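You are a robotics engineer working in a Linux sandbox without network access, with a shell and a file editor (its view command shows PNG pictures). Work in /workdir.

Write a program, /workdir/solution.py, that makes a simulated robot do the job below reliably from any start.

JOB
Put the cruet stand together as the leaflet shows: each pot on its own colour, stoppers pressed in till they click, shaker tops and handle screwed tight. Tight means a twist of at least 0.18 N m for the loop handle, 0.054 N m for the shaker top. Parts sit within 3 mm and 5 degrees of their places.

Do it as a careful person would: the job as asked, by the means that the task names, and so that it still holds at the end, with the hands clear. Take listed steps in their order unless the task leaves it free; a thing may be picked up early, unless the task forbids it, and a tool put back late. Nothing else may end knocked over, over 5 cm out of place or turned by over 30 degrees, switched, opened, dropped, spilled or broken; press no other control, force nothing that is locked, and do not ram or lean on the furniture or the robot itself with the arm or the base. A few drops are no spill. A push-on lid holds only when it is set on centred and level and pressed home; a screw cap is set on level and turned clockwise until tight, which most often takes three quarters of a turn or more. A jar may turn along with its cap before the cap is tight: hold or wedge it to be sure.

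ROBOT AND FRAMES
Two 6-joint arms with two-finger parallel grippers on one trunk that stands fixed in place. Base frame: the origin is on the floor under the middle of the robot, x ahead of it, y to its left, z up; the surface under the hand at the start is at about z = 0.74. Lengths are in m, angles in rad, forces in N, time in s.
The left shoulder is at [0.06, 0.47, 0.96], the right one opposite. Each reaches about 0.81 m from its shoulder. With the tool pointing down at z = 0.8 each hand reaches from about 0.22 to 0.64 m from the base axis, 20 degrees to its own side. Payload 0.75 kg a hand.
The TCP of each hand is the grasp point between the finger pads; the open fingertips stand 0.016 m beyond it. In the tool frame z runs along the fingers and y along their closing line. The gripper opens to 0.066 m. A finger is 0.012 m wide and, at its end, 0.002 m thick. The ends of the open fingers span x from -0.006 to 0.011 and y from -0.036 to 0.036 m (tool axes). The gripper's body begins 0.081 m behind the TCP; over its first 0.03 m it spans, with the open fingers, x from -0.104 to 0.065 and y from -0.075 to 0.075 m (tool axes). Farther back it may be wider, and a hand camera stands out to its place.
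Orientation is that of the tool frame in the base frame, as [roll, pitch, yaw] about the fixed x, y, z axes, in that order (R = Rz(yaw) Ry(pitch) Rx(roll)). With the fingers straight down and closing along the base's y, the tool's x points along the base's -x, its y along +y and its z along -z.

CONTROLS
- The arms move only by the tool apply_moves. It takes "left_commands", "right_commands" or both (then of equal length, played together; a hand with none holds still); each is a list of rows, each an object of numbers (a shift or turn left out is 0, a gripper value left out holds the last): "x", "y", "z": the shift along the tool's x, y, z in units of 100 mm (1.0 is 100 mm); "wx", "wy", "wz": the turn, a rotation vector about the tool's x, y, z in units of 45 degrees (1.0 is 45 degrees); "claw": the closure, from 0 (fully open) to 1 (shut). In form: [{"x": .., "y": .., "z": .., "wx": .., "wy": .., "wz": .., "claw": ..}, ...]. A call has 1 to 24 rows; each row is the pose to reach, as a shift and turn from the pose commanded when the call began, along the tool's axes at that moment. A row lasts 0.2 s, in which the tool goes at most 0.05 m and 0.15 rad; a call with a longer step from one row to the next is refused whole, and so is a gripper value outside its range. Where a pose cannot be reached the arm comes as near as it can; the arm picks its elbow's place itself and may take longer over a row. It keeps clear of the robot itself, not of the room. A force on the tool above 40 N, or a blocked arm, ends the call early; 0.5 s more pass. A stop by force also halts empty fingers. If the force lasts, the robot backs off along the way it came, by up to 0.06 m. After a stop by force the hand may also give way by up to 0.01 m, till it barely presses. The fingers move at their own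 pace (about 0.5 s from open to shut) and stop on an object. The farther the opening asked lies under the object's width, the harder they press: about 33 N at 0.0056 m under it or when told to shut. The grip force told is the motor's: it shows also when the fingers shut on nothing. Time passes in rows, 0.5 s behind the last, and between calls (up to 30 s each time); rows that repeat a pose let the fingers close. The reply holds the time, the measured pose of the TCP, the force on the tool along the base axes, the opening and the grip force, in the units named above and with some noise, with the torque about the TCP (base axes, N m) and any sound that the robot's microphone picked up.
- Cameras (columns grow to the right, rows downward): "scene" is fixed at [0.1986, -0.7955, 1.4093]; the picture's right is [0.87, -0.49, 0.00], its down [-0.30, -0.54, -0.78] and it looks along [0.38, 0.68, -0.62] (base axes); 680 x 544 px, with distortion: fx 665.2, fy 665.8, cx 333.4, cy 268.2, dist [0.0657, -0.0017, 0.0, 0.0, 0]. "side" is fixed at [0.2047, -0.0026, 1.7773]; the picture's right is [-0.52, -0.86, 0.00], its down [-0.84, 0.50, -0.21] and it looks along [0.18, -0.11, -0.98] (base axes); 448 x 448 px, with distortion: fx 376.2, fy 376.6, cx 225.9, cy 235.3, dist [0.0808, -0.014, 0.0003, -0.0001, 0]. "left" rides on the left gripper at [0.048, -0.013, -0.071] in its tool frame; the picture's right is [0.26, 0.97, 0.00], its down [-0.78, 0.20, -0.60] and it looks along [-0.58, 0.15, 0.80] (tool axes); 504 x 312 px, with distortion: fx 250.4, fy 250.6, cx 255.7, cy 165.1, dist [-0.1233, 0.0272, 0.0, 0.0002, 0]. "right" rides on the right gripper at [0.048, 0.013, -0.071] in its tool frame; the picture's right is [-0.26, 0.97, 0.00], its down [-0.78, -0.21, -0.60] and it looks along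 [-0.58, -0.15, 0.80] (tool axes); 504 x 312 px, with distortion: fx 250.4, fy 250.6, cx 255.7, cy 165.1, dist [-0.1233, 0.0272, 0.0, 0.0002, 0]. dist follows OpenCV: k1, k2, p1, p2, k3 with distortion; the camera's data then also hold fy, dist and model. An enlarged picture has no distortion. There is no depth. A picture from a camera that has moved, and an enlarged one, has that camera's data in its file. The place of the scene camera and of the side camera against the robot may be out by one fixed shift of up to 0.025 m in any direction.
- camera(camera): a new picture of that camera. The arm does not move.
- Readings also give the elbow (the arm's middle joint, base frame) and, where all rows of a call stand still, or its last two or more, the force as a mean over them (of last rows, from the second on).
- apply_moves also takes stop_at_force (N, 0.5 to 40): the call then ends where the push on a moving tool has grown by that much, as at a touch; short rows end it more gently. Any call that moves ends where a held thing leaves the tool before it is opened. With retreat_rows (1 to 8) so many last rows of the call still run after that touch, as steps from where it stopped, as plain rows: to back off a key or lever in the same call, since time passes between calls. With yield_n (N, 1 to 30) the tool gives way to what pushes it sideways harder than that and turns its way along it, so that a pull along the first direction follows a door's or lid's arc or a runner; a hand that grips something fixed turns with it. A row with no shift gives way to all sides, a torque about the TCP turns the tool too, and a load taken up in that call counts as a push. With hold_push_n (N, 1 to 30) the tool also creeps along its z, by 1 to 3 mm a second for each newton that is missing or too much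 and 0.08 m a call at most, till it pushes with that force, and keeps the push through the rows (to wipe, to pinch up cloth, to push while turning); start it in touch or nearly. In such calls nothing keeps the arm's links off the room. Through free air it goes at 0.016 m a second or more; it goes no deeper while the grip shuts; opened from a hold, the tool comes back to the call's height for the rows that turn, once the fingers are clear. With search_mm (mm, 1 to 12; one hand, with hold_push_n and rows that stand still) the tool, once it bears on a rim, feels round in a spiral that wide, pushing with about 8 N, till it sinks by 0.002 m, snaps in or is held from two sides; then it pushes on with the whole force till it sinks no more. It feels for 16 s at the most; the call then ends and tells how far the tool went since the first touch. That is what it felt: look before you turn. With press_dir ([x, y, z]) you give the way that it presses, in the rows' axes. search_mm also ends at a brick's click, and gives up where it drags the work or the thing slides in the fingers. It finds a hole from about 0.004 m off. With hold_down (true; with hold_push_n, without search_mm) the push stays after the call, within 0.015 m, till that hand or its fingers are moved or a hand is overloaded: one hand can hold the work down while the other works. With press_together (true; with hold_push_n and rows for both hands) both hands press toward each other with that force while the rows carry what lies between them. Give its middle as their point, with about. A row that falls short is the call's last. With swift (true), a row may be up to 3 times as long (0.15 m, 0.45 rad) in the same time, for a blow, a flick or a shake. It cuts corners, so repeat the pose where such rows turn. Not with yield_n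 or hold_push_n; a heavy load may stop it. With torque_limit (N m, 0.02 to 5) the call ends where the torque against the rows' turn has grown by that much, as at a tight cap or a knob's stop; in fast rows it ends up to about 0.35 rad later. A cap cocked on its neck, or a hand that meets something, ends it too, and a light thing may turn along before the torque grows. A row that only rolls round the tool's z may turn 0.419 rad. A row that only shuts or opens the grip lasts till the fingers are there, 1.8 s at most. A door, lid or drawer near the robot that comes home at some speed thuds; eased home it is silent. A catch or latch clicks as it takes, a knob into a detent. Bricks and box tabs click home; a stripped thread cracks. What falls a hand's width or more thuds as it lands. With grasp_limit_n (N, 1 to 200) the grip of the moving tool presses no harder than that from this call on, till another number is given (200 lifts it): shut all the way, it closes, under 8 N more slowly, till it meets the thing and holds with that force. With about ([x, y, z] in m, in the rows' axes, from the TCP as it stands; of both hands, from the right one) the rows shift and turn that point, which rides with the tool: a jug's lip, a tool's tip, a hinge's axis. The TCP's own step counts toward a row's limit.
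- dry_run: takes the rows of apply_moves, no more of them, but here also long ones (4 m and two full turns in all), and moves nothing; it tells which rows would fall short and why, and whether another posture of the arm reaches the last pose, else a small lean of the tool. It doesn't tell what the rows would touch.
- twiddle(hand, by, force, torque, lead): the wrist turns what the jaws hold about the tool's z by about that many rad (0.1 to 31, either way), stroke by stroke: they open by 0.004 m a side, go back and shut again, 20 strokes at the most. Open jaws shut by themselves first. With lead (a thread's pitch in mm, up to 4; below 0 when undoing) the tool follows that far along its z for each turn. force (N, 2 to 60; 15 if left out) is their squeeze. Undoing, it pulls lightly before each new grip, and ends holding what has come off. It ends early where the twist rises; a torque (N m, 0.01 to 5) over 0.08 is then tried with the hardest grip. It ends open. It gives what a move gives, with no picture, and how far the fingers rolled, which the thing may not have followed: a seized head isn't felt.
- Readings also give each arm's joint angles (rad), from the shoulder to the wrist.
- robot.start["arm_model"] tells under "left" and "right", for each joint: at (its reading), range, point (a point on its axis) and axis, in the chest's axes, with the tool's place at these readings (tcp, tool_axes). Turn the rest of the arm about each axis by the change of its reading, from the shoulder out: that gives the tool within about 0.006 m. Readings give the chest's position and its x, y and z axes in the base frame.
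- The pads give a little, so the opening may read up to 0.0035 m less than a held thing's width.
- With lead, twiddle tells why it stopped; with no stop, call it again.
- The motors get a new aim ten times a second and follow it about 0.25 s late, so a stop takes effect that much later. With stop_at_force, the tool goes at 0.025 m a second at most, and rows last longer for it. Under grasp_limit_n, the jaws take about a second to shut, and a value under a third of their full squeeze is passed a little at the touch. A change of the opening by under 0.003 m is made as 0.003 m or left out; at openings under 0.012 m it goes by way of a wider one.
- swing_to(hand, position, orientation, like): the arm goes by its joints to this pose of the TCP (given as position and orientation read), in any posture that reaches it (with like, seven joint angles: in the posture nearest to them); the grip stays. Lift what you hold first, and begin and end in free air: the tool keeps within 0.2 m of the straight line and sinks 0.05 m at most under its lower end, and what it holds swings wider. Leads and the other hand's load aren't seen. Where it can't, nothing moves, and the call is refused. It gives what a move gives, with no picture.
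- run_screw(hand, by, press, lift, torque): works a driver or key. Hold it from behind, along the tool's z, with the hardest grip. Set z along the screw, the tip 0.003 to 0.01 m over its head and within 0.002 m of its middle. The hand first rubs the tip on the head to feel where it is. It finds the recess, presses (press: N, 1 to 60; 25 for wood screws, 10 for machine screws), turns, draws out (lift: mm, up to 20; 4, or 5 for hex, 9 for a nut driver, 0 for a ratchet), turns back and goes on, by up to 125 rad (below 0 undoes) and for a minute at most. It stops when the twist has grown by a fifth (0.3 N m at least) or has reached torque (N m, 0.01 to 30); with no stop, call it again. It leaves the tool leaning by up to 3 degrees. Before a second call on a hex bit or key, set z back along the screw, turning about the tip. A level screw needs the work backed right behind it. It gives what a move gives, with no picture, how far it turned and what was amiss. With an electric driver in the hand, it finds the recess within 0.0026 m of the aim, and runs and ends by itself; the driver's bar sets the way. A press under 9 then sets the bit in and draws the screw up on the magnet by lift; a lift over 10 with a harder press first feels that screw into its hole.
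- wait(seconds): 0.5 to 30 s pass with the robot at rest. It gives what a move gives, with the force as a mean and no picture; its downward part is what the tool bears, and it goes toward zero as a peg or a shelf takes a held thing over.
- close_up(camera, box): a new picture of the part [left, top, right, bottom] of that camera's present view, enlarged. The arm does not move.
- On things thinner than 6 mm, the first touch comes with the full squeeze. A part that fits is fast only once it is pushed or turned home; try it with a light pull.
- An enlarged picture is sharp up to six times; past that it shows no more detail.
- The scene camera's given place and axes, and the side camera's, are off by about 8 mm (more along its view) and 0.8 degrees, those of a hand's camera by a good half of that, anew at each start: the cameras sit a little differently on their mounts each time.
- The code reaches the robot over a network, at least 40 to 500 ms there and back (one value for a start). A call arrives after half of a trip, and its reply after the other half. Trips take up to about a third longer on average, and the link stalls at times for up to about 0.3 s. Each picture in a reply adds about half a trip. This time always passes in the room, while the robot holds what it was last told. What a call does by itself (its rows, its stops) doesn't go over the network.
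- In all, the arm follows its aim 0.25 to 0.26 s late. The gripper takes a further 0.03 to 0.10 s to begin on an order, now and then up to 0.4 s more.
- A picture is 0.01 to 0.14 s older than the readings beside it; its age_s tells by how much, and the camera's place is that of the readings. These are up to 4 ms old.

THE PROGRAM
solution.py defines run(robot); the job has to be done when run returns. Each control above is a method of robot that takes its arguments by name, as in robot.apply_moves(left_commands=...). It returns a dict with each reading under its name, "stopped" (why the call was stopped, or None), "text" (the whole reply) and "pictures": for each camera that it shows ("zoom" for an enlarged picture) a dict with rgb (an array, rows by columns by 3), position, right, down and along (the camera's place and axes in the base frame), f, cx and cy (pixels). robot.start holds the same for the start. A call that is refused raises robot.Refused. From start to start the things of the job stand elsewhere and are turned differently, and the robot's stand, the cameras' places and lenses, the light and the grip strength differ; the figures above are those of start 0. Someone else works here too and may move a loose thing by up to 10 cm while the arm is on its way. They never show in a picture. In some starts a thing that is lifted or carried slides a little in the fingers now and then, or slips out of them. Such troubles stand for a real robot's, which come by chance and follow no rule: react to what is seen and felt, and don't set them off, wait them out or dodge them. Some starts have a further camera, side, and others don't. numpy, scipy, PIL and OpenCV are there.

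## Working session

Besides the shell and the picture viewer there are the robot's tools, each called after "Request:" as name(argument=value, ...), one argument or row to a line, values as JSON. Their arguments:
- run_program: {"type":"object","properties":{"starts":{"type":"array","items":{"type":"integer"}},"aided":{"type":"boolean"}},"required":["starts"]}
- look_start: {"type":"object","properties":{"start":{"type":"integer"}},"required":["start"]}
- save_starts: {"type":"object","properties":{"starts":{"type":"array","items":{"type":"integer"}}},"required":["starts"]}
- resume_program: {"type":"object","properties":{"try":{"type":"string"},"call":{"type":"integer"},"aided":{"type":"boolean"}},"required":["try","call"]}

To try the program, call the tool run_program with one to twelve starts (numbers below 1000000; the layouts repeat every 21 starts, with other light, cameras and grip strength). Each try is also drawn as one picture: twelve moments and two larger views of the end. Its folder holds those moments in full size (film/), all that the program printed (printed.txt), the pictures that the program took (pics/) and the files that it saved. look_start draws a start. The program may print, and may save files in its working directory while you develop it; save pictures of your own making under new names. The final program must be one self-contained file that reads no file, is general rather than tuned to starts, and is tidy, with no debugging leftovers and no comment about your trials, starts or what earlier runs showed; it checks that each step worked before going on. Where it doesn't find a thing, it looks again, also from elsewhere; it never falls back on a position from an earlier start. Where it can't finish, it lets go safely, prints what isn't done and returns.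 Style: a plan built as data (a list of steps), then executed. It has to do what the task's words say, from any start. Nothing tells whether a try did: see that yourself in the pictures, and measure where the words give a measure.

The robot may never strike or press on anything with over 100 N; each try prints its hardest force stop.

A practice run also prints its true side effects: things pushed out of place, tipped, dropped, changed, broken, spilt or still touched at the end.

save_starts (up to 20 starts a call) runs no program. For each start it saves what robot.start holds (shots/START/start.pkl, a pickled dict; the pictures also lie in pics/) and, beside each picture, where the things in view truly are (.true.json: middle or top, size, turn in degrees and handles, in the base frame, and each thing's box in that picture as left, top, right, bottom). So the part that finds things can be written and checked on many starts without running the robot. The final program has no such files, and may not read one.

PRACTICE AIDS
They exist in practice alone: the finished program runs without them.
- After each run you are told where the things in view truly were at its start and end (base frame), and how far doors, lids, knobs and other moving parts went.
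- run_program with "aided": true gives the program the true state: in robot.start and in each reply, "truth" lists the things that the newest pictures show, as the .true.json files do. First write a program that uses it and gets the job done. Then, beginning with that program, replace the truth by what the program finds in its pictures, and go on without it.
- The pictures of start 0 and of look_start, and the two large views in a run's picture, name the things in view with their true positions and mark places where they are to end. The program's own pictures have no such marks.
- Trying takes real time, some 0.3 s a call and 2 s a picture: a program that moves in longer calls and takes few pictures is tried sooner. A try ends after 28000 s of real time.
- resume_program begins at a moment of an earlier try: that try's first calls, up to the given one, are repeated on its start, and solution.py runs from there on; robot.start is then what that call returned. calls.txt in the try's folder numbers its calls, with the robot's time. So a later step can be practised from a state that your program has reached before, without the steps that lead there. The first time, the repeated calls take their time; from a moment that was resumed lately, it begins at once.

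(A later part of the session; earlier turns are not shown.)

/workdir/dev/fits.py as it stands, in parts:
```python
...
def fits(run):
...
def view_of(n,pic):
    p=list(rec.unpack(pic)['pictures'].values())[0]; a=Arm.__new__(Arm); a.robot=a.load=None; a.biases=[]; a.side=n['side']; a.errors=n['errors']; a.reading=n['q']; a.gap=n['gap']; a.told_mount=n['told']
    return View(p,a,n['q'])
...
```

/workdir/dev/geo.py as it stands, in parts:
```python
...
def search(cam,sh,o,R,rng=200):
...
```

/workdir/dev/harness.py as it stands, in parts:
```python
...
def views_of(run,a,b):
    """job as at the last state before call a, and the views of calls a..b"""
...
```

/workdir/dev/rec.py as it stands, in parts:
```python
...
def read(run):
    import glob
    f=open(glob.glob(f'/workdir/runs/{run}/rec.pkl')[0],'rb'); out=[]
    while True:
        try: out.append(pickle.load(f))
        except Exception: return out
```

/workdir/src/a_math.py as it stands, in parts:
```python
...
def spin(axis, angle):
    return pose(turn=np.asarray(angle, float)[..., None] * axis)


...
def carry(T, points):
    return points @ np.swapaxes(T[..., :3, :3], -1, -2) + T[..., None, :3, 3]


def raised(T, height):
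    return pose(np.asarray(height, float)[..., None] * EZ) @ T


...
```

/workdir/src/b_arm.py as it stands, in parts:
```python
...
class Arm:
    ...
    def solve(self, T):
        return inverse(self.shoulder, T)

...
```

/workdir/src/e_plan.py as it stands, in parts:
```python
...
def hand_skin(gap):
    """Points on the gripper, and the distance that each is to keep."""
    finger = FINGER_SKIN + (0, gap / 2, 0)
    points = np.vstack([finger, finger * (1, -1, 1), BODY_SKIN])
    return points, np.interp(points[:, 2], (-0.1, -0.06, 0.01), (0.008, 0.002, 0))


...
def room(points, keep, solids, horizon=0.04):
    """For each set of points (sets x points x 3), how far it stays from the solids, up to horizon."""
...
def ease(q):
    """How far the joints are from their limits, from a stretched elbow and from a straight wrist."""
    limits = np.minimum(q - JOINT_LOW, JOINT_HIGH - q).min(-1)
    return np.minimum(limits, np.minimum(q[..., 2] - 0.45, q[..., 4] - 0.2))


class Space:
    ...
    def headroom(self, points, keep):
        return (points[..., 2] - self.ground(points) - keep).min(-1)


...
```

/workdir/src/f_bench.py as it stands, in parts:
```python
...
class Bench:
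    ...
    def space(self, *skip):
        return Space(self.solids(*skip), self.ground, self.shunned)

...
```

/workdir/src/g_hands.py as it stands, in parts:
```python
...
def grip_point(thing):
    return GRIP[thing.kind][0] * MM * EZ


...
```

View /workdir/runs/030_start112/film.png

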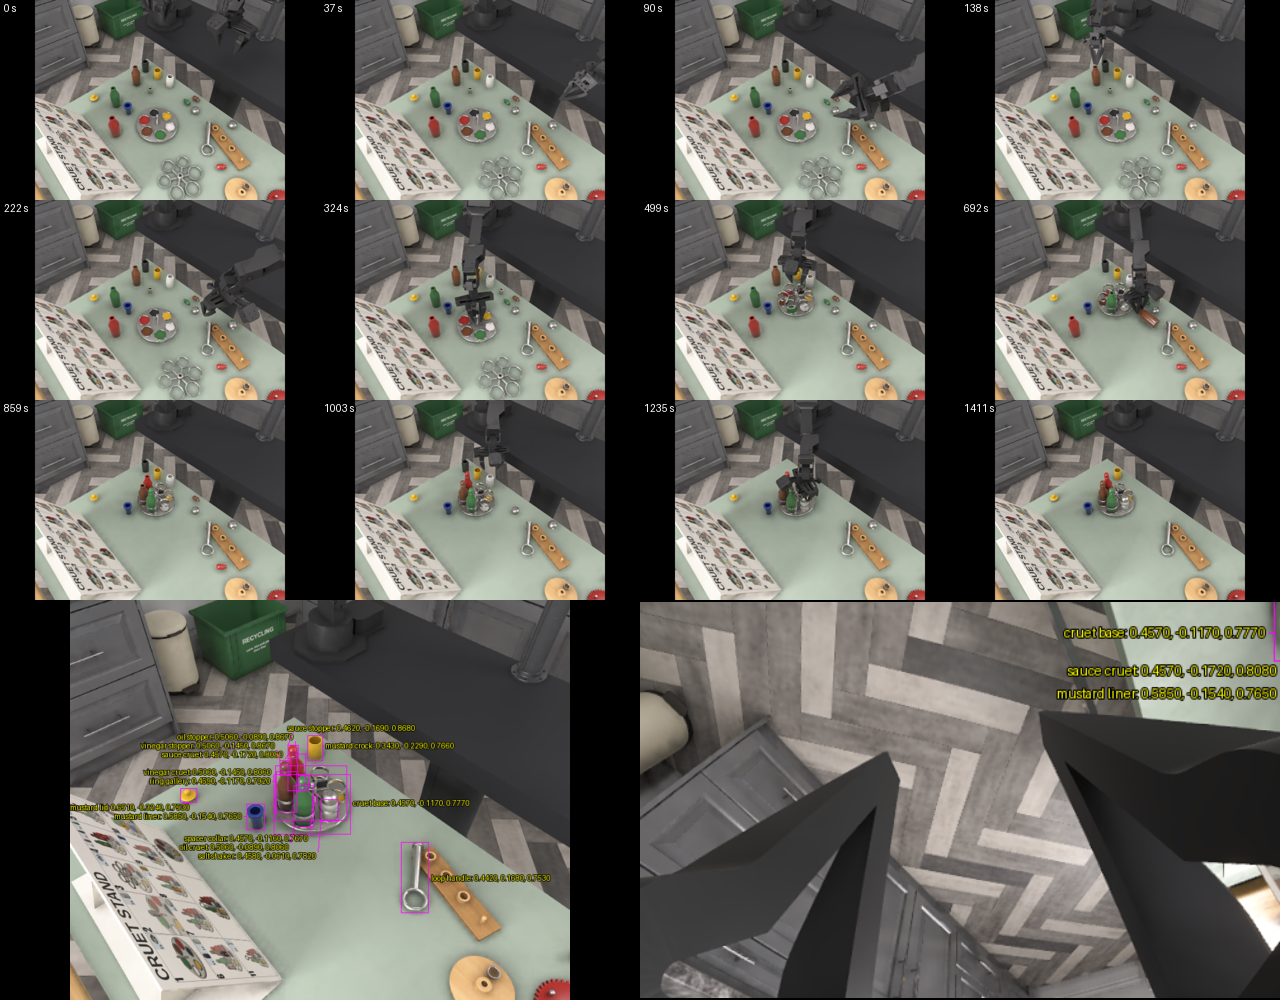

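```bash
cd /workdir; cat > tmp/t29.py <<'EOF'
import glob,re,sys,collections
import numpy as np
R=collections.defaultdict(list)
for f in sorted(glob.glob('runs/02[6-9]_*/log.txt')+glob.glob('runs/03*/log.txt')):
    name=None; cur=None
    for l in open(f):
        m=re.search(r'in_hand ([a-z ]+) sup (\S+) share \S+ \[(.*?)\]',l)
        if m: name=m.group(1); dz=float(m.group(3).split()[2])
        m=re.search(r'take ([a-z ]+) (left|right).*tilt (\d+)',l)
        if m: side=m.group(2); tilt=m.group(3); cur=None
        if ' probe ' in l:
            if cur is None: cur=[f[5:-8],l.split()[0][1:],side[0]+tilt,'dz%.1f'%dz]; R[name.split()[-1]].append(cur)
        m=re.search(r'\]   (at|down) \[(.*?)\]',l)
        if m and cur is not None:
            v=np.array(m.group(2).split(),float); cur.append('%s %.1f'%(m.group(1)[0],v[2]))
for k,v in R.items():
    n=[sum(x.startswith('a ') for x in c) for c in v]; print(k,len(v),collections.Counter(n))
    if k in sys.argv[1:]:
        for c in v: print('   ',*c,sep=' | ')
    else:
        for c,m in zip(v,n):
            if m>1: print('   ',*c[:14],sep=' | ')
EOF
python3 tmp/t29.py top handle lid
```

```text
collar 28 Counter({1: 18, 2: 3, 3: 3, 4: 2, 12: 1, 5: 1})
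    | 027_start66 | 261 | r10 | dz1.0 | a -2.5 | a -1.6 | a -8.9 | d 48.3 | a -5.9 | d -0.1
    | 027_start83 | 242 | r10 | dz0.5 | a -3.2 | a -3.4 | d 0.3
    | 028_start47 | 278 | r30 | dz-0.9 | a -5.2 | d 42.4 | a -1.8 | a -6.3 | d 45.2 | a -5.2 | d 0.7
    | 028_start50 | 239 | r10 | dz-0.9 | a -4.0 | d 43.5 | a -4.6 | d -1.0
    | 028_start51 | 400 | r40 | dz0.6 | a -4.8 | d 43.6 | a -5.5 | d 45.0 | a -10.6 | d -0.4
    | 028_start55 | 215 | l10 | dz0.4 | a -4.8 | d 45.3 | a -7.2 | d 0.8
    | 029_start36 | 156 | r40 | dz0.9 | a -3.7 | d 51.0 | a -0.6 | a -6.4 | d 45.6
    | 029_start36 | 223 | r50 | dz0.2 | a -2.8 | a -1.4 | a -6.7 | d 47.0 | a -7.6 | d 47.5 | a -7.7 | d 47.4 | a -1.2 | a -7.8
    | 029_start38 | 243 | l40 | dz2.0 | a -7.3 | d 23.1 | a -11.4 | d 40.9 | a -4.7 | d 48.6 | a 0.2 | a -7.0 | d 0.1
    | 030_start105 | 178 | r20 | dz0.3 | a -9.2 | d 44.1 | a -4.2 | d 47.9 | a -8.5 | d 0.7
gallery 27 Counter({1: 13, 2: 6, 3: 5, 4: 2, 6: 1})
    | 026_start47 | 291 | l20 | dz0.5 | a -0.7 | a -4.0 | d 1.2
    | 026_start62 | 284 | l30 | dz0.2 | a -6.6 | d 23.6 | a -5.3 | d 2.5
    | 027_start48 | 261 | l20 | dz0.0 | a -1.5 | a -5.8 | d 0.7
    | 027_start66 | 328 | l30 | dz1.7 | a -7.7 | d 16.4 | a -4.7 | d -0.7
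    | 028_start47 | 352 | l20 | dz-0.1 | a -5.2 | d 19.5 | a 0.8 | a -2.7 | a -5.7 | d 0.6
    | 028_start55 | 267 | l20 | dz0.9 | a -8.2 | d 18.4 | a -1.5 | a -10.2 | d -0.4
    | 028_start69 | 230 | l20 | dz-0.5 | a -6.1 | d 18.7 | a -0.5 | a -9.3 | d -0.1
    | 029_start22 | 352 | l40 | dz0.4 | a -2.8 | a 0.5 | a -2.0 | a -10.4 | d 0.5
    | 029_start37 | 450 | l10 | dz-0.3 | a -2.4 | a -5.5 | d 19.1 | a -8.2 | d 2.4
    | 029_start38 | 369 | l40 | dz0.6 | a -0.8 | a -5.0 | d 18.1 | a -5.0 | d 19.4 | a -1.2 | a -3.6 | d 20.3 | a -6.8 | d 1.0
    | 030_start107 | 212 | l30 | dz0.0 | a -2.3 | a 1.1 | a -3.6 | d 1.0
    | 030_start117 | 248 | l30 | dz0.7 | a -4.3 | d 18.2 | a -3.5 | d -0.1
    | 030_start119 | 320 | l40 | dz0.5 | a -3.1 | a -8.3 | d 21.5 | a -4.9 | d 1.7
    | 030_start123 | 193 | l40 | dz1.4 | a -4.0 | d 18.3 | a -10.5 | d 0.1
cruet 81 Counter({1: 78, 3: 2, 4: 1})
    | 026_start47 | 358 | r40 | dz2.3 | a -5.0 | d 30.8 | a -5.2 | d 31.2 | a -5.0 | d 32.2 | a -5.9 | d 31.0
    | 027_start47 | 329 | r40 | dz2.2 | a -7.5 | d 28.8 | a -7.3 | d 28.6 | a -9.5 | d -1.1
    | 029_start22 | 566 | r10 | dz-0.8 | a -5.7 | d 29.9 | a -5.5 | d 29.8 | a -5.0 | d 2.5
stopper 79 Counter({1: 77, 2: 1, 4: 1})
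    | 029_start36 | 641 | r70 | dz-1.5 | a -0.9 | a -9.9 | d -0.8
    | 029_start37 | 716 | l60 | dz2.9 | a -2.1 | a -1.6 | a -1.7 | a -3.4 | d 3.0
shaker 53 Counter({1: 52, 3: 1})
    | 027_start53 | 728 | l10 | dz1.4 | a -6.8 | d 28.8 | a -6.0 | d 28.8 | a -6.2 | d 1.3
top 50 Counter({1: 46, 4: 3, 11: 1})
    | 026_start43 | 640 | r20 | dz1.1 | a 0.7 | a 0.8 | a 0.6 | a -3.7 | d -0.6
    | 026_start43 | 787 | r10 | dz0.7 | a -4.1 | d -1.2
    | 026_start47 | 764 | r20 | dz1.9 | a 1.2 | a 0.7 | a -0.1 | a 0.2 | a 0.2 | a 0.3 | a 0.1 | a 0.4 | a 0.7 | a -0.1 | a -1.0 | d 1.9
    | 026_start49 | 595 | r20 | dz1.7 | a 1.4 | a 0.2 | a 2.2 | a -1.8 | d 1.1
    | 026_start49 | 770 | l40 | dz1.9 | a -0.7 | d 2.4
    | 026_start62 | 663 | r10 | dz1.8 | a -2.2 | d 0.8
    | 026_start62 | 792 | r10 | dz4.0 | a -1.7 | d 1.2
    | 027_start47 | 748 | r20 | dz-0.2 | a -4.7 | d -1.5
    | 027_start47 | 891 | r0 | dz0.2 | a -4.1 | d -1.1
    | 027_start48 | 619 | r40 | dz1.1 | a -2.6 | d 0.5
    | 027_start48 | 752 | l10 | dz1.2 | a -3.4 | d -0.5
    | 027_start53 | 828 | l10 | dz1.4 | a -2.7 | d 0.2
    | 027_start53 | 968 | l10 | dz1.1 | a -3.9 | d -1.1
    | 027_start66 | 723 | l10 | dz-0.3 | a -2.3 | d -1.1
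    | 027_start66 | 856 | r10 | dz0.9 | a -4.0 | d -0.9
    | 027_start83 | 628 | r10 | dz0.8 | a -3.5 | d -0.6
    | 027_start83 | 794 | r10 | dz2.1 | a -3.0 | d -0.3
    | 028_start47 | 718 | r20 | dz1.1 | a -1.3 | d -1.0
    | 028_start47 | 859 | r20 | dz-0.1 | a -4.1 | d -1.0
    | 028_start50 | 654 | r20 | dz-0.2 | a -2.8 | d -0.9
    | 028_start50 | 808 | r10 | dz0.1 | a -3.5 | d -1.6
    | 028_start51 | 815 | r20 | dz-0.1 | a -2.1 | d 0.4
    | 028_start51 | 983 | r20 | dz-2.9 | a -3.9 | d -1.1
    | 028_start55 | 642 | l0 | dz0.8 | a -3.6 | d -0.6
    | 028_start55 | 780 | r10 | dz0.5 | a -3.5 | d -0.5
    | 028_start69 | 585 | r40 | dz0.8 | a -2.7 | d 0.6
    | 028_start69 | 722 | l10 | dz1.4 | a -2.6 | d 0.2
    | 028_start83 | 647 | r10 | dz0.6 | a -3.1 | d -0.2
    | 028_start83 | 790 | r10 | dz-0.1 | a -3.0 | d 0.0
    | 029_start22 | 923 | r0 | dz1.0 | a -4.0 | d -1.0
    | 029_start22 | 990 | r10 | dz0.7 | a -2.3 | d -0.3
    | 029_start25 | 831 | r0 | dz-0.5 | a -4.2 | d -1.2
    | 029_start25 | 859 | r0 | dz1.2 | a -3.7 | d -0.8
    | 029_start31 | 877 | r20 | dz0.7 | a -2.8 | d 0.1
    | 029_start31 | 913 | r0 | dz0.1 | a -4.0 | d -1.2
    | 029_start36 | 1463 | r10 | dz1.3 | a -2.9 | d 0.0
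    | 029_start37 | 940 | l10 | dz2.9 | a -3.6 | d -0.6
    | 029_start37 | 971 | l0 | dz-0.0 | a -2.4 | d 1.1
    | 030_start105 | 596 | r0 | dz0.3 | a -3.9 | d -0.9
    | 030_start105 | 751 | r10 | dz0.6 | a -3.8 | d -0.9
    | 030_start107 | 593 | l20 | dz1.7 | a -2.6 | d 0.4
    | 030_start107 | 728 | r10 | dz0.6 | a -3.0 | d -0.3
    | 030_start112 | 669 | r30 | dz0.7 | a -2.6 | d -0.5
    | 030_start112 | 808 | l40 | dz2.2 | a -0.7 | a -0.7 | a 0.7 | a 0.3
    | 030_start117 | 565 | r10 | dz0.3 | a -3.5 | d -0.6
    | 030_start117 | 693 | r40 | dz1.1 | a -3.4 | d -0.4
    | 030_start119 | 679 | r0 | dz1.3 | a -3.1 | d -0.1
    | 030_start119 | 846 | r10 | dz1.4 | a -3.4 | d -0.3
    | 030_start123 | 572 | r10 | dz2.8 | a -3.1 | d -0.2
    | 030_start123 | 706 | r30 | dz3.2 | a -3.2 | d -1.0
crock 25 Counter({1: 25})
liner 30 Counter({1: 24, 16: 6})
    | 028_start83 | 1018 | r0 | dz1.1 | a 2.2 | a 2.0 | a 2.6 | a 2.9 | a 1.6 | a 1.6 | a 1.5 | a 2.2 | a 0.1 | a 0.2
    | 028_start83 | 1206 | r0 | dz0.8 | a 0.0 | a -0.0 | a -0.2 | a 0.1 | a 0.2 | a 0.0 | a -0.2 | a -0.4 | a 0.4 | a 0.3
    | 028_start83 | 1400 | r0 | dz0.5 | a 0.0 | a -0.1 | a -0.1 | a -0.2 | a 0.1 | a -0.1 | a -0.2 | a -0.2 | a -0.1 | a -0.0
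    | 028_start83 | 1608 | r0 | dz0.3 | a -0.1 | a -0.1 | a -0.3 | a -0.3 | a -0.1 | a -0.1 | a 4.2 | a 3.7 | a 0.1 | a -0.1
    | 028_start83 | 1801 | r50 | dz0.4 | a 0.2 | a -0.0 | a -0.1 | a -0.2 | a 0.0 | a -0.0 | a -0.2 | a -0.7 | a -0.3 | a -0.2
    | 028_start83 | 1995 | r0 | dz0.7 | a 0.1 | a -0.4 | a -0.6 | a -0.5 | a -0.0 | a -0.3 | a -0.3 | a -0.2 | a 0.2 | a -0.1
lid 22 Counter({1: 22})
    | 026_start43 | 971 | r0 | dz-0.1 | a -7.1 | d -0.6
    | 026_start49 | 976 | r30 | dz2.1 | a -5.6 | d 0.8
    | 026_start62 | 983 | r0 | dz1.4 | a -5.6 | d 0.9
    | 027_start47 | 1118 | r0 | dz0.3 | a -4.9 | d 0.9
    | 027_start48 | 953 | r40 | dz-0.3 | a -5.7 | d 1.0
    | 027_start53 | 1186 | l40 | dz1.6 | a -6.5 | d -0.0
    | 027_start66 | 1066 | r0 | dz0.1 | a -5.4 | d 0.7
    | 027_start83 | 981 | r0 | dz0.3 | a -6.5 | d -0.2
    | 028_start47 | 1090 | r0 | dz0.8 | a -6.8 | d -0.3
    | 028_start50 | 997 | r0 | dz-0.3 | a -6.8 | d -0.9
    | 028_start51 | 1260 | r10 | dz-0.8 | a -6.3 | d -0.4
    | 028_start55 | 988 | r10 | dz-3.2 | a -6.2 | d 0.1
    | 028_start69 | 943 | r40 | dz-0.4 | a -5.7 | d 1.0
    | 029_start22 | 1184 | r0 | dz-0.4 | a -6.0 | d -0.4
    | 029_start25 | 1100 | r20 | dz1.5 | a -7.1 | d -0.6
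    | 029_start31 | 1074 | r30 | dz0.1 | a -7.1 | d -0.7
    | 029_start37 | 1224 | l90 | dz-1.5 | a -6.1 | d 0.1
    | 030_start105 | 953 | r0 | dz0.4 | a -4.8 | d -0.4
    | 030_start107 | 922 | r10 | dz0.1 | a -6.7 | d -0.4
    | 030_start117 | 895 | r0 | dz0.0 | a -7.1 | d -0.0
    | 030_start119 | 1042 | r40 | dz-0.3 | a -5.9 | d 0.4
    | 030_start123 | 914 | r0 | dz-0.3 | a -4.5 | d 1.0
handle 21 Counter({1: 15, 4: 1, 2: 1, 14: 1, 3: 1, 10: 1, 16: 1})
    | 026_start43 | 1009 | r60 | dz-0.9 | a -4.3 | d -0.7
    | 026_start49 | 1015 | l70 | dz0.4 | a -3.5 | d 2.4
    | 026_start62 | 1038 | l80 | dz0.8 | a -4.7 | d 1.3
    | 027_start47 | 1151 | l60 | dz0.2 | a -3.5 | d 0.2
    | 027_start48 | 982 | l60 | dz-0.1 | a -5.8 | d 0.1
    | 027_start53 | 1215 | l70 | dz-0.5 | a -5.8 | d 0.1
    | 027_start66 | 1096 | l90 | dz-0.3 | a -1.3 | a -1.3 | a -1.2 | a -8.3 | d -2.7
    | 028_start47 | 1121 | r70 | dz-1.3 | a -4.6 | d -0.1
    | 028_start50 | 1036 | l90 | dz-0.1 | a -6.5 | d -0.4
    | 028_start51 | 1293 | l80 | dz-0.7 | a -6.6 | d -0.7
    | 028_start55 | 1022 | l60 | dz0.3 | a 0.8 | a -6.5 | d -0.5
    | 028_start69 | 971 | l60 | dz0.1 | a -6.6 | d -0.7
    | 029_start22 | 1249 | r60 | dz0.9 | a 0.0 | a -0.2 | a 0.2 | a -0.2 | a -1.2 | a -1.0 | a -0.9 | a -0.9 | a 2.6 | a 2.5 | a 2.2 | a 2.4 | a 2.5 | a -4.6 | d 1.5
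    | 029_start25 | 1179 | l60 | dz1.4 | a -5.4 | d 0.6
    | 029_start31 | 1142 | l80 | dz0.7 | a -6.8 | d -0.7
    | 029_start36 | 2153 | r90 | dz-1.7 | a 0.2 | a 0.2 | a -7.3 | d -1.3
    | 029_start37 | 1294 | l70 | dz0.4 | a 0.6 | a 0.5 | a 0.8 | a 0.4 | a 0.5 | a 0.6 | a 0.6 | a 0.4 | a -1.0 | a -6.0 | d -1.9
    | 029_start38 | 2013 | l60 | dz-0.3 | a 1.2 | a 1.3 | a 1.1 | a 0.7 | a 1.5 | a 1.5 | a 1.3 | a 1.5 | a 2.0 | a 2.1 | a 1.9 | a 1.6 | a 2.3 | a 2.1 | a 1.9 | a -5.6 | d 0.5
    | 030_start117 | 951 | l80 | dz-0.2 | a -7.0 | d -1.0
    | 030_start119 | 1080 | r70 | dz0.5 | a -5.1 | d 0.9
    | 030_start123 | 947 | l60 | dz0.5 | a -6.1 | d -0.2
```

```bash
cd /workdir; cat > tmp/t30.py <<'EOF'
import glob,re
for f in sorted(glob.glob('runs/02[789]_*/log.txt')+glob.glob('runs/03*/log.txt')):
    cur={}; started=False
    for l in open(f):
        m=re.search(r'found ([a-z ]+) (0\.\d+) \[(.*?)\] (\d+)',l)
        if m: cur.setdefault(m.group(1),[]).append('%s@%s'%(m.group(2),','.join('%.0f'%float(x) for x in m.group(3).split()[:2]))+('/'+m.group(4))*(int(m.group(4))>8)); continue
        m=re.search(r'\] measure ([a-z ]+) sup (\S+)',l)
        if m and m.group(1) in cur:
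            c=cur.pop(m.group(1))
            if float(c[-1][:4])<.43: print(f[5:-8],m.group(1),*c[-4:],'-> sup',m.group(2))
EOF
python3 tmp/t30.py; awk -F'[][ ]' '$2>=1194 && $2<=1212' runs/030_start105/log.txt | cut -c1-200; sed -n 1200,1213p runs/030_start105/calls.txt | cut -c1-200
```

```text
027_start47 handle 0.42@350,40/93 0.36@352,40/93 0.36@352,40/93 -> sup 0.53
027_start48 second top 0.42@303,132 0.35@304,133 0.35@304,133 -> sup 0.62
027_start53 handle 0.40@347,394/90 0.40@348,394/89 0.40@348,394/89 -> sup 0.70
027_start83 second top 0.40@583,-189 0.40@584,-190 0.40@584,-190 -> sup 0.69
027_start83 handle 0.31@408,189/92 0.29@411,192/92 0.29@411,192/92 -> sup 0.58
028_start47 handle 0.43@351,40/93 0.35@352,41/94 0.35@352,41/94 -> sup 0.64
028_start50 handle 0.37@300,111/91 0.28@301,112/92 0.28@301,112/92 -> sup 0.66
028_start55 handle 0.39@491,284/93 0.34@489,285/93 0.34@489,285/93 -> sup 0.55
028_start83 second top 0.40@584,-189 0.39@584,-190 0.39@584,-190 -> sup 0.66
029_start22 handle 0.43@355,116/91 0.41@356,116/91 0.41@356,116/91 -> sup 0.72
029_start25 handle 0.35@320,208/100 0.36@321,210/97 -> sup 0.67
029_start31 second top 0.42@440,-235 0.39@441,-235 0.39@441,-235 -> sup 0.67
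029_start31 handle 0.42@328,293/93 0.39@330,293/93 0.39@330,293/93 -> sup 0.62
029_start31 handle 0.33@324,302/94 0.34@325,302/93 -> sup 0.55
029_start36 handle 0.34@340,15/93 0.33@339,15/93 -> sup 0.71
029_start37 first top 0.40@286,-52 0.41@286,-52 -> sup 0.65
029_start37 handle 0.43@299,357/94 0.41@298,356/93 -> sup 0.63
030_start105 lid 0.29@776,-10/21 0.33@781,-291/74 0.32@776,-114/76 0.28@771,-289/17 -> sup 0.29
030_start105 lid 0.28@772,-288/19 0.37@764,-292/60 0.28@760,-118/58 0.27@774,-291/42 -> sup 0.29
030_start112 second top 0.40@315,194 0.42@314,194 0.42@314,194 -> sup 0.67
030_start117 second top 0.40@657,-128 0.40@657,-128 -> sup 0.65
030_start119 second top 0.42@331,-242 0.35@331,-241 0.35@331,-241 -> sup 0.62
030_start119 second top 0.35@332,-243 0.38@332,-242 -> sup 0.71
030_start119 handle 0.39@346,96/99 0.34@346,97/98 0.34@346,97/98 -> sup 0.64
[1194 2117]     far 0.34 after 0.29
[1194 2117]     either way -30 -36
[1194 2117] measure lid sup 0.29 share 1.00  [1.08 3.99 0.84] [-3.12  0.38  2.71]
[1194 2117] TROUBLE Lost('the lid is not where it was expected')
[1198 2121] search 0 missing ['lid'] doubtful []
[1209 2134] search 1 missing ['lid'] doubtful []
[1210 2140] TROUBLE Trouble('the right arm was held up on its way')
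1200 2127.0 s apply_moves
1201 2128.1 s wait
1202 2128.1 s close_up
1203 2129.2 s wait
1204 2129.3 s camera
1205 2132.1 s apply_moves
1206 2133.1 s wait
1207 2133.2 s close_up
1208 2134.3 s wait
1209 2134.4 s camera
1210 2139.6 s apply_moves
1211 2140.3 s apply_moves
1212 2141.1 s apply_moves
1213 2141.9 s apply_moves
```

```bash
cd /workdir; cat > tmp/t31.py <<'EOF'
import sys; sys.path[:0]=['/workdir/dev']
from fits import *; from harness import *
run='030_start112'; j,_=views_of(run,848,848)
n=[n for n,p in fits(run) if n['pic']==843][0]; v=view_of(n,[p for m,p in fits(run) if m['pic']==843][0])
arm=j.arms[0]; t=j.things['second top']; arm.source=t.pose; arm.load=t; arm.hold=np.linalg.inv(v.tool)@n['pose']; arm.grasp=Grasp(arm,None,grip_point(t),.036); j.failures=1
print(arm.source[:3,3],arm.hold,arm.gap)
for up in (4,6,9):
    tools=raised(arm.source@spin(EZ,AZIMUTHS)@np.linalg.inv(arm.hold),up*MM); skin,keep=hand_skin(.042); sp=j.space()
    print(up,'ease',ease(arm.solve(tools)).round(1),'head',(sp.headroom(carry(tools,skin),2*keep)*1e3).round(),'room',(room(carry(tools,skin),keep,sp.solids)*1e3).round(),sep='\n')
EOF
OMP_NUM_THREADS=1 python3 tmp/t31.py
```

```text
[0.31 0.19 0.74] [[ 0.23  0.66  0.71 -0.  ]
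 [ 0.94 -0.33  0.01 -0.  ]
 [ 0.24  0.67 -0.7   0.02]
 [ 0.    0.    0.    1.  ]] 0.0342
4
ease
[ 0.4  0.3  0.3  0.3  0.2  0.2  0.2  0.2  0.2  0.3  0.3  0.3  0.4  0.4  0.4  0.5  0.5  0.5  0.4  0.3  0.2  0.1  0.1  0.  -0.2 -0.1  0.   0.1  0.2  0.3  0.4  0.5  0.6  0.5  0.5  0.4]
head
[-8. -8. -8. -8. -8. -8. -8. -8. -8. -8. -8. -8. -8. -8. -8. -8. -8. -8. -8. -8. -8. -8. -8. -9. -9. -9. -9. -9. -9. -9. -9. -9. -9. -9. -9. -8.]
room
[ 13.  24.  21.  19.  15.   4.   4.   1.  -4.  -5.  -4.  -5.  -3.  -8.  -7.  -8.  -8.  -8.  14.  27.  29.  28.  14.   3. -12. -31. -45. -54. -58. -57. -58. -54. -45. -31. -12.   3.]
6
ease
[ 0.4  0.3  0.3  0.3  0.2  0.2  0.2  0.2  0.2  0.3  0.3  0.3  0.4  0.4  0.5  0.5  0.5  0.5  0.4  0.3  0.2  0.1  0.1  0.  -0.2 -0.1  0.   0.1  0.2  0.3  0.4  0.5  0.6  0.5  0.5  0.4]
head
[-6. -6. -6. -6. -6. -6. -6. -6. -6. -6. -6. -6. -6. -6. -6. -6. -6. -6. -6. -6. -6. -6. -6. -7. -7. -7. -7. -7. -7. -7. -7. -7. -7. -7. -7. -6.]
room
[ 13.  25.  22.  21.  16.   5.   6.   2.  -3.  -4.  -6.  -4.  -5.  -9.  -7. -10.  -9.  -9.  14.  28.  30.  28.  14.   3. -12. -31. -45. -54. -58. -57. -58. -54. -45. -31. -12.   3.]
9
ease
[ 0.4  0.4  0.3  0.3  0.3  0.2  0.2  0.2  0.2  0.3  0.3  0.3  0.4  0.4  0.5  0.5  0.6  0.5  0.4  0.3  0.2  0.1  0.1  0.  -0.2 -0.1  0.   0.1  0.2  0.3  0.4  0.5  0.6  0.5  0.5  0.4]
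head
[-3. -3. -3. -3. -3. -3. -3. -3. -3. -3. -3. -3. -3. -3. -3. -3. -3. -3. -3. -3. -3. -3. -3. -4. -4. -4. -4. -4. -4. -4. -4. -4. -4. -4. -4. -3.]
room
[ 13.  27.  25.  23.  19.   7.   7.   4.  -1.  -5.  -7.  -6.  -5.  -7.  -6.  -8.  -8.  -8.  14.  29.  30.  28.  14.   3. -12. -31. -45. -54. -58. -57. -58. -54. -45. -31. -12.   3.]
```

```bash
cd /workdir; awk -F'[][ ]' '$2>=214 && $2<=296' runs/030_start105/log.txt | cut -c1-200| grep -v "bias"; echo; awk -F'[][ ]' '($2>=236 && $2<=330) || ($2>=795 && $2<=846)' runs/030_start119/log.txt | cut -c1-200 | grep -v "bias"
```

```text
[216 316] measure collar sup 0.83 share 0.82  [-0.84 -0.49  0.24] [-0.24  0.12 -0.17]
[216 316] sits collar [-0.77 -0.47  0.24] 0.3
[216 316] == fit gallery
[216 316] plan gallery direct 14.1 pick 0.4 put 0.1
[216 316]   staged 6.5 [0.49 0.03 0.74]
[222 329]     far 0.18 after 0.10
[222 329] measure gallery sup 0.10 share 0.74  [ 0.12 -0.45  0.06] [ 0.   -0.   -0.12]
[222 329] TROUBLE Lost('the gallery is not where it was expected')
[226 333] search 0 missing ['gallery'] doubtful []
[239 351]   found gallery 0.62 [623.73  70.95 750.08] 0
[239 351] search 1 missing [] doubtful []
[239 351] plan gallery direct 14.1 pick 1.2 put 0.1
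[239 351]   staged 7.8 [0.49 0.03 0.74]
[245 368]     far 0.59 after 0.59
[245 368] measure gallery sup 0.59 share 0.75  [ 1.74 -0.44  0.15] [ 0.03 -0.04  0.25]
[247 370] review
[250 373] take gallery left miss [-0.23  0.44 -0.51] gap 21.4 of 37 at [-0.15 -0.07  8.87] tilt 40 q [-38.  64.  49.  21.  29. 149.] [-7.   5.2  2.7]
[255 386] in_hand gallery sup 0.66 share 0.58 [-0.66 -0.29  1.38] [ 0.74  1.04 -0.62]
[255 386]     slid sup 0.66 share 0.58 [-0.66 -0.29  1.38] [ 0.74  1.04 -0.62]
[263 395]     far 0.61 after 0.61
[263 395] measure gallery sup 0.61 share 0.73  [ 0.15 -1.01 -0.72] [-0.32 -0.26 -0.06]
[263 395] plan gallery direct 1.8 pick 0.4 put 0.1
[268 407]     far 0.61 after 0.61
[268 407] measure gallery sup 0.61 share 0.77  [ 0.04 -1.31  0.29] [ 0.    0.05 -0.34]
[270 409] review
[275 414] take gallery right miss [ 0.83 -0.37  1.02] gap 21.1 of 37 at [1.5  1.21 7.77] tilt 30 q [ 45.  62.  50.  17.  41. 148.] [-5.2 -6.6  2.8]
[279 419] in_hand gallery sup 0.72 share 0.56 [ 0.12  1.03 -0.88] [-0.34 -0.18 -0.19]
[279 419]     slid sup 0.72 share 0.56 [ 0.12  1.03 -0.88] [-0.34 -0.18 -0.19]
[279 419] peephole [0. 0. 0.] 0.80 from 0.80
[281 422]     far 0.65 after 0.65
[281 422] measure base sup 0.65 share 0.43  [-0.42  0.86 -0.59] [ 0.11 -0.    0.08]
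[286 427] probe [0. 0. 0.] from [ 0.27 -0.71  1.76]
[287 428]   at [ 0.32  0.16 -8.06] [ 0.1  1.9 -0.5]
[290 431]   down [-0.03  0.18  0.16] [-0.8  0.6  2.3]
[296 436] measure gallery sup 0.74 share 0.74  [ 0.93  0.97 -0.65] [ 0.88 -0.11 -0.64]
[296 436] sits gallery [ 0.85  0.84 -0.65] 0.9
[296 436] == align gallery
[296 436] align 0.6420393619169252
[296 436] == fit oil cruet
[296 436] plan oil cruet direct 0.4 pick 0.1 put 0.0

[236 469] measure collar sup 0.82 share 0.88  [0.05 0.19 0.05] [ 0.41  0.02 -0.53]
[236 469] sits collar [0.13 0.27 0.05] 0.4
[236 469] == fit gallery
[236 469] plan gallery direct 4.5 pick 0.4 put 0.1
[242 485]     far 0.60 after 0.60
[242 485] measure gallery sup 0.60 share 0.81  [ 0.54 -0.44  0.04] [ 0.04  0.08 -0.11]
[244 487] review
[250 495] take gallery left miss [-0.23  0.3   0.37] gap 20.7 of 37 at [ 0.98 -0.04  8.31] tilt 40 q [-37.  54.  73.  52.  32.  99.] [-3.4  2.9  1.6]
[252 500]     STOPPED left stopped in row 8 (left hand): the held thing left the tool; the commanded pose is now the measured one [ 0.8 -0.4  0.2]
[252 500] TROUBLE Lost('the gallery is not where it was expected')
[256 505] search 0 missing ['gallery'] doubtful []
[268 523]   found gallery 0.51 [597.85 149.88 749.98] 0
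[268 523] search 1 missing [] doubtful []
[268 523] plan gallery direct 6.6 pick 0.4 put 0.1
[268 523]   staged 6.6 False
[272 534]     far 0.20 after 0.10
[272 534] measure gallery sup 0.20 share 0.78  [12.49  4.25 -0.03] [-0.03  0.03  7.69]
[272 534] TROUBLE Lost('the gallery is not where it was expected')
[276 540] search 0 missing ['gallery'] doubtful []
[287 559]   found gallery 0.41 [612.75  57.36 750.01] 1
[287 559] search 1 missing [] doubtful [('gallery', np.float64(0.41), True)]
[295 581]   found gallery 0.55 [613.23  57.26 750.04] 0
[295 581] search 2 missing [] doubtful []
[295 581] plan gallery direct 7.5 pick 1.2 put 0.1
[295 581]   staged 7.5 False
[300 599]     far 0.58 after 0.58
[300 599] measure gallery sup 0.58 share 0.80  [-0.32  0.24  0.14] [ 0.03 -0.01 -0.01]
[302 602] review
[307 609] take gallery left miss [-0.93  1.32  0.59] gap 20.9 of 37 at [ 0.48 -0.66  7.48] tilt 40 q [ -34.   64.   52.  -21.   27. -149.] [-0.7  2.3  2.5]
[313 625] in_hand gallery sup 0.63 share 0.56 [-0.08 -0.13  0.53] [ 0.44 -0.03  1.89]
[313 625]     slid sup 0.63 share 0.56 [-0.08 -0.13  0.53] [ 0.44 -0.03  1.89]
[313 625] peephole [0. 0. 0.] 0.80 from 0.80
[315 629]     far 0.68 after 0.68
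[315 629] measure base sup 0.68 share 0.41  [0.35 0.29 0.28] [ 0.01  0.09 -0.11]
[320 636] probe [0. 0. 0.] from [ 0.51 -0.71  0.49]
[322 638]     push 3 [0.93 0.29 4.86] [0.1 1.  0. ]
[322 638]   at [ 1.38 -0.44 -3.13] [0.1 1.  0. ]
[328 646] probe [2.2 0.  0. ] from [ 1.86 -0.49  1.49]
[329 647]   at [ 1.85 -1.52 -8.27] [-1.1  0.8  2.6]
[330 649]   down [ 2.08 -1.82 21.5 ] [-4.3  5.5  8. ]
[799 1402]     far 0.62 after 0.62
[799 1402] measure second top sup 0.62 share 1.00  [-0.22  0.13  0.12] [-0.01  0.1   0.  ]
[801 1404] review base 0.63/0.3
[804 1410] take second top right miss [-0.28 -0.67  1.5 ] gap 34.3 of 52 at [1.85 0.27 7.61] tilt 10 q [ 41.  31. 110.  -4.  49. -15.] [-0.2  1.1  7.4]
[805 1412]     STOPPED right stopped in row 3 (right hand): the held thing left the tool; the commanded pose is now the measured one [-0.3 -0.2 -1.2]
[805 1412] TROUBLE Lost('the second top is not where it was expected')
[809 1417] search 0 missing ['second top'] doubtful []
[821 1434]   found second top 0.35 [ 331.87 -242.56  750.08] 1
[821 1434] search 1 missing [] doubtful [('second top', np.float64(0.35), True)]
[828 1449]   found second top 0.38 [ 331.63 -242.46  749.8 ] 0
[828 1449] search 2 missing [] doubtful [('second top', np.float64(0.38), False)]
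[828 1449] plan second top direct 0.5 pick 0.2 put 0.2
[833 1485]     far 0.71 after 0.71
[833 1485]     either way -1 -33
[833 1485] measure second top sup 0.71 share 1.00  [ 0.09 -0.62  0.14] [ 0.29  0.15 -0.11]
[835 1487] review crock 0.91/1.0
[838 1492] take second top right miss [ 1.07 -0.37  0.59] gap 34.5 of 52 at [0.58 1.25 8.43] tilt 10 q [ 45.  28. 116. -14.  41. 126.] [-2.6  1.2  5. ]
[842 1500] in_hand second top sup 0.61 share 0.90 [-0.61 -0.7   1.37] [-0.83 -0.57 -0.09]
[842 1500]     slid sup 0.61 share 0.90 [-0.61 -0.7   1.37] [-0.83 -0.57 -0.09]
[842 1500]     either way -19 -28
[842 1500] peephole [0. 0. 0.] 0.78 from 0.78
[844 1505]     far 0.63 after 0.63
[844 1505] measure pepper shaker sup 0.63 share 0.67  [ 0.16  0.02 -0.52] [0.22 0.33 0.08]
[846 1508] probe [0. 0. 0.] from [0.41 0.82 4.82]
```

```bash
cd /workdir; cat > tmp/t32.py <<'EOF'
import glob,re,collections,numpy as np
R=collections.defaultdict(list); S=collections.defaultdict(list)
for f in sorted(glob.glob('runs/02[789]_*/log.txt')+glob.glob('runs/03*/log.txt')):
    L=open(f).read().split('\n')
    for i,l in enumerate(L):
        m=re.search(r'\] (measure) ([a-z ]+) sup (\S+) share (\S+)',l) or re.search(r'\] (inspect) ([a-z ]+) (\d\.\d+)()',l)
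        if m:
            nxt=' '.join(L[i+1:i+3]); k=m.group(2).split()[-1]
            how='inspect' if m.group(1)=='inspect' else 'lost' if 'TROUBLE' in L[i+1] else 'seat' if 'sits' in L[i+1] or 'inspect' in L[i+1] else 'sight' if 'probe' in L[i+1] else 'take' if 'review' in L[i+1] else 'other'
            R[k,how].append(float(m.group(3)))
        m=re.search(r'\] sits ([a-z ]+) \[(.*?)\] (\S+)',l)
        if m:
            v=np.array(m.group(2).split(),float); S[m.group(1).split()[-1]].append((np.hypot(*v[:2]),v[2],float(m.group(3))))
for k,v in sorted(R.items()): print(*k,len(v),np.sort(v)[:5],'med',np.median(v).round(2))
for k,v in S.items():
    v=np.array(v); print(k,len(v),'xy',np.sort(v[:,0])[-4:].round(1),'z',np.sort(v[:,1])[[0,1,-2,-1]],'lean',np.sort(v[:,2])[-4:])
EOF
python3 tmp/t32.py; grep -h "inspect.* top\|inspect handle" runs/02[78]_*/log.txt runs/03*/log.txt | awk '{print}' | sed 's/.*inspect//' | cut -c1-60 | awk '{printf "%s |", $0} END {print ""}' | sed 's/  */ /g' | cut -c1-3500
```

```text
base sight 79 [0.51 0.52 0.59 0.59 0.59] med 0.71
base take 30 [0.66 0.67 0.68 0.68 0.68] med 0.72
collar lost 1 [0.06] med 0.06
collar other 7 [0.73 0.78 0.8  0.81 0.82] med 0.81
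collar seat 23 [0.55 0.63 0.7  0.71 0.74] med 0.82
collar take 33 [0.57 0.6  0.67 0.67 0.68] med 0.77
crock inspect 5 [0.44 0.45 0.48 0.49 0.49] med 0.48
crock lost 2 [0.04 0.04] med 0.04
crock other 8 [0.84 0.84 0.86 0.87 0.89] med 0.88
crock seat 22 [0.64 0.76 0.81 0.83 0.83] med 0.86
crock sight 45 [0.   0.46 0.47 0.47 0.48] med 0.58
crock take 41 [0.46 0.64 0.69 0.71 0.75] med 0.87
cruet inspect 6 [0.63 0.67 0.68 0.68 0.72] med 0.68
cruet lost 6 [0. 0. 0. 0. 0.] med 0.0
cruet other 9 [0.72 0.75 0.79 0.82 0.83] med 0.83
cruet seat 68 [0.56 0.62 0.62 0.63 0.67] med 0.79
cruet sight 67 [0.6  0.62 0.7  0.72 0.73] med 0.79
cruet take 87 [0.63 0.67 0.67 0.68 0.7 ] med 0.77
gallery lost 2 [0.1 0.2] med 0.15
gallery other 54 [0. 0. 0. 0. 0.] med 0.64
gallery seat 23 [0.58 0.58 0.62 0.63 0.64] med 0.65
gallery sight 167 [0. 0. 0. 0. 0.] med 0.66
gallery take 43 [0.51 0.53 0.55 0.56 0.56] med 0.61
handle inspect 15 [0.2  0.21 0.56 0.56 0.57] med 0.61
handle other 13 [0.53 0.61 0.63 0.65 0.66] med 0.67
handle seat 18 [0.25 0.62 0.65 0.7  0.7 ] med 0.74
handle take 32 [0.48 0.53 0.53 0.54 0.55] med 0.64
lid inspect 3 [0.74 0.76 0.81] med 0.76
lid lost 9 [0.11 0.29 0.29 0.69 0.81] med 0.81
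lid other 36 [0.67 0.68 0.68 0.69 0.7 ] med 0.82
lid seat 17 [0.83 0.85 0.86 0.88 0.88] med 0.89
lid take 69 [0.65 0.69 0.69 0.7  0.7 ] med 0.83
liner inspect 1 [0.76] med 0.76
liner lost 1 [0.33] med 0.33
liner other 9 [0.78 0.79 0.79 0.8  0.8 ] med 0.8
liner seat 21 [0.79 0.8  0.81 0.81 0.83] med 0.85
liner sight 19 [0.75 0.77 0.8  0.8  0.82] med 0.84
liner take 36 [0.7  0.72 0.72 0.74 0.74] med 0.8
shaker lost 1 [0.41] med 0.41
shaker other 5 [0.77 0.8  0.84 0.85 0.85] med 0.84
shaker seat 45 [0.59 0.66 0.66 0.67 0.68] med 0.75
shaker sight 43 [0.63 0.64 0.64 0.66 0.66] med 0.74
shaker take 57 [0.59 0.63 0.65 0.66 0.67] med 0.79
stopper other 24 [0.7  0.72 0.73 0.77 0.77] med 0.8
stopper seat 65 [0.63 0.7  0.74 0.75 0.75] med 0.84
stopper take 101 [0.7  0.71 0.71 0.72 0.72] med 0.8
top inspect 34 [0.61 0.61 0.62 0.63 0.63] med 0.66
top lost 4 [0.78 0.83 0.83 0.9 ] med 0.83
top other 65 [0.62 0.65 0.66 0.66 0.66] med 0.75
top seat 42 [0.62 0.65 0.68 0.69 0.69] med 0.73
top take 89 [0.61 0.61 0.61 0.61 0.61] med 0.7
collar 23 xy [1.1 1.2 1.5 1.8] z [-0.91 -0.79  0.74  1.25] lean [0.5 0.6 0.7 2. ]
gallery 23 xy [1.4 1.5 1.6 1.8] z [-1.   -0.89  1.05  1.61] lean [0.8 0.9 0.9 1.3]
cruet 68 xy [3.  3.3 3.5 4. ] z [-1.44 -1.18  1.4   1.53] lean [1.6 1.7 2.3 2.7]
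stopper 65 xy [1.6 1.9 2.1 2.7] z [-2.23 -1.76  1.96  2.04] lean [1.6 2.1 2.5 2.7]
shaker 45 xy [2.1 2.3 2.8 3. ] z [-1.37 -1.18  1.18  1.48] lean [2.4 2.5 4.1 4.1]
top 43 xy [1.4 1.5 1.6 2.1] z [-2.15 -2.05  0.09 17.66] lean [  1.5   1.7   1.8 179. ]
crock 22 xy [1.4 1.7 2.1 2.3] z [-1.87 -1.2   0.93  1.25] lean [1.9 2.1 2.2 4.1]
liner 21 xy [2.  2.1 2.2 3.5] z [-1.36 -1.18  0.8   1.34] lean [0.8 1.1 1.1 1.2]
lid 20 xy [2.  2.4 2.4 2.7] z [-2.25 -2.04 -0.36  0.34] lean [0.7 0.7 0.8 2.4]
handle 19 xy [4.  4.3 4.7 6. ] z [-2.58 -1.96 -0.16  0.1 ] lean [1.3 1.4 1.5 1.9]
 first top 0.65 [-0.75 0.19 -0.07] [ 0.04 0.05 -0.51] | second top 0.65 [ 1.18 -1.15 -0.04] [-0.03 0.07 1.07] | handle 0.20 [-0.7 -0.35 5.41] [0.49 0.06 4.14] | first top 0.64 [0.05 0.99 0.21] [-0.03 0.12 -0.24] | second top 0.66 [-0.91 1.01 0.29] [ 0.1 -0.02 3.3 ] | handle 0.57 [-0.37 0.52 0.66] [0.35 0.26 3.17] | first top 0.66 [ 0.27 -1.59 -0.49] [-0.62 0.11 -3. ] | second top 0.70 [-0.99 -0.72 -0.42] [-0.12 0.33 0.26] | handle 0.66 [ 0.97 -0.49 -0.6 ] [-0.45 0.08 1.86] | first top 0.68 [-0.76 0. -1.12] [-0.16 -0.05 -4.04] | second top 0.64 [-0.77 -0.17 -0.47] [-0.1 -0.22 0.82] | handle 0.62 [ 1.17 -0.96 -1.88] [0.53 0.08 3.32] | handle 0.63 [ 1.79 0.45 -0.74] [-0.53 0.08 3.33] | first top 0.67 [ 0.51 -0.4 0.53] [-0.08 0.41 0.35] | second top 0.67 [ 0.52 -1.42 0.66] [-0.25 -0. -1.07] | first top 0.66 [-0.73 1.13 -0.93] [ 0.16 -0.05 0.37] | second top 0.68 [-2.33 -0.43 0.19] [ 0.07 0.15 -2.61] | handle 0.62 [1.54 0.77 0.84] [-0.21 0.15 8.77] | first top 0.65 [ 0.34 -0.85 -1.55] [0.05 0.1 0.3 ] | second top 0.67 [-1.11 -1.51 -1.07] [ 0.23 -0.04 -2.25] | handle 0.62 [-0.01 0.3 -0.72] [0.09 0.19 2.72] | first top 0.62 [-0.03 0.05 -1.14] [ 0.16 0.05 -0.18] | second top 0.64 [-0.26 -1.33 -1.27] [-0.2 0.09 2.66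] | handle 0.59 [ 0.93 0.25 -1.35] [-0.57 -0.15 6.01] | first top 0.66 [-1.17 -0.68 -0.6 ] [-0.31 -0.05 4.49] | second top 0.67 [-0.93 -0.46 -0.43] [-0.26 0.41 0.29] | handle 0.56 [ 0.31 1.4 -0.9 ] [0.71 0.13 9.61] | first top 0.68 [-0.02 -0.34 0.24] [ 0.09 -0.05 1.73] | second top 0.66 [ 0.07 -0.05 0.52] [-2.48 -0.43 -2.26] | handle 0.61 [ 0.3 -1.27 -0.49] [-0.47 -0.18 3.73] | first top 0.66 [ 0.46 -1.23 -0.04] [0.25 0.32 0.71] | second top 0.68 [ 0.84 -1.08 1.02] [ 0.11 -0.14 0.3 ] | first top 0.63 [0.33 0.24 0.06] [ 0.01 -0.07 1.89] | second top 0.64 [ 0.02 0.71 -0.28] [ 0.34 -0.12 2.1 ] | first top 0.65 [-0.21 1.98 0.37] [0.15 0.39 0.45] | second top 0.66 [ 0.33 -0.9 -0.07] [ 0.21 -0.12 -5.81] | first top 0.67 [ 0.3 -2.13 -0.17] [0.14 0.38 1.83] | first top 0.61 [-1.86 0.72 -0.37] [ 0.05 -0.26 -0.26] | second top 0.64 [ 0.02 -0.36 0.42] [-0.55 -1.92 -4.2 ] | handle 0.61 [ 0.31 1.14 -0.53] [-0.38 0. 4.72] | first top 0.61 [ 0.59 -1.21 0.79] [ 0.02 -0.47 0.14] | second top 0.63 [-0.41 -1.97 -0.59] [-0.29 -0.15 -0.32] | handle 0.56 [0.48 0.36 0.1 ] [-0.32 -0.16 10.18] | first top 0.69 [-0.44 -0.07 -0.32] [ 0.43 -0.18 -1.92] | second top 0.68 [-0.09 -0.03 -0.5 ] [-0.14 -0.45 -2. ] | handle 0.64 [-0.25 0.28 -0.1 ] [ 0.18 -0.09 3.13] |
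```

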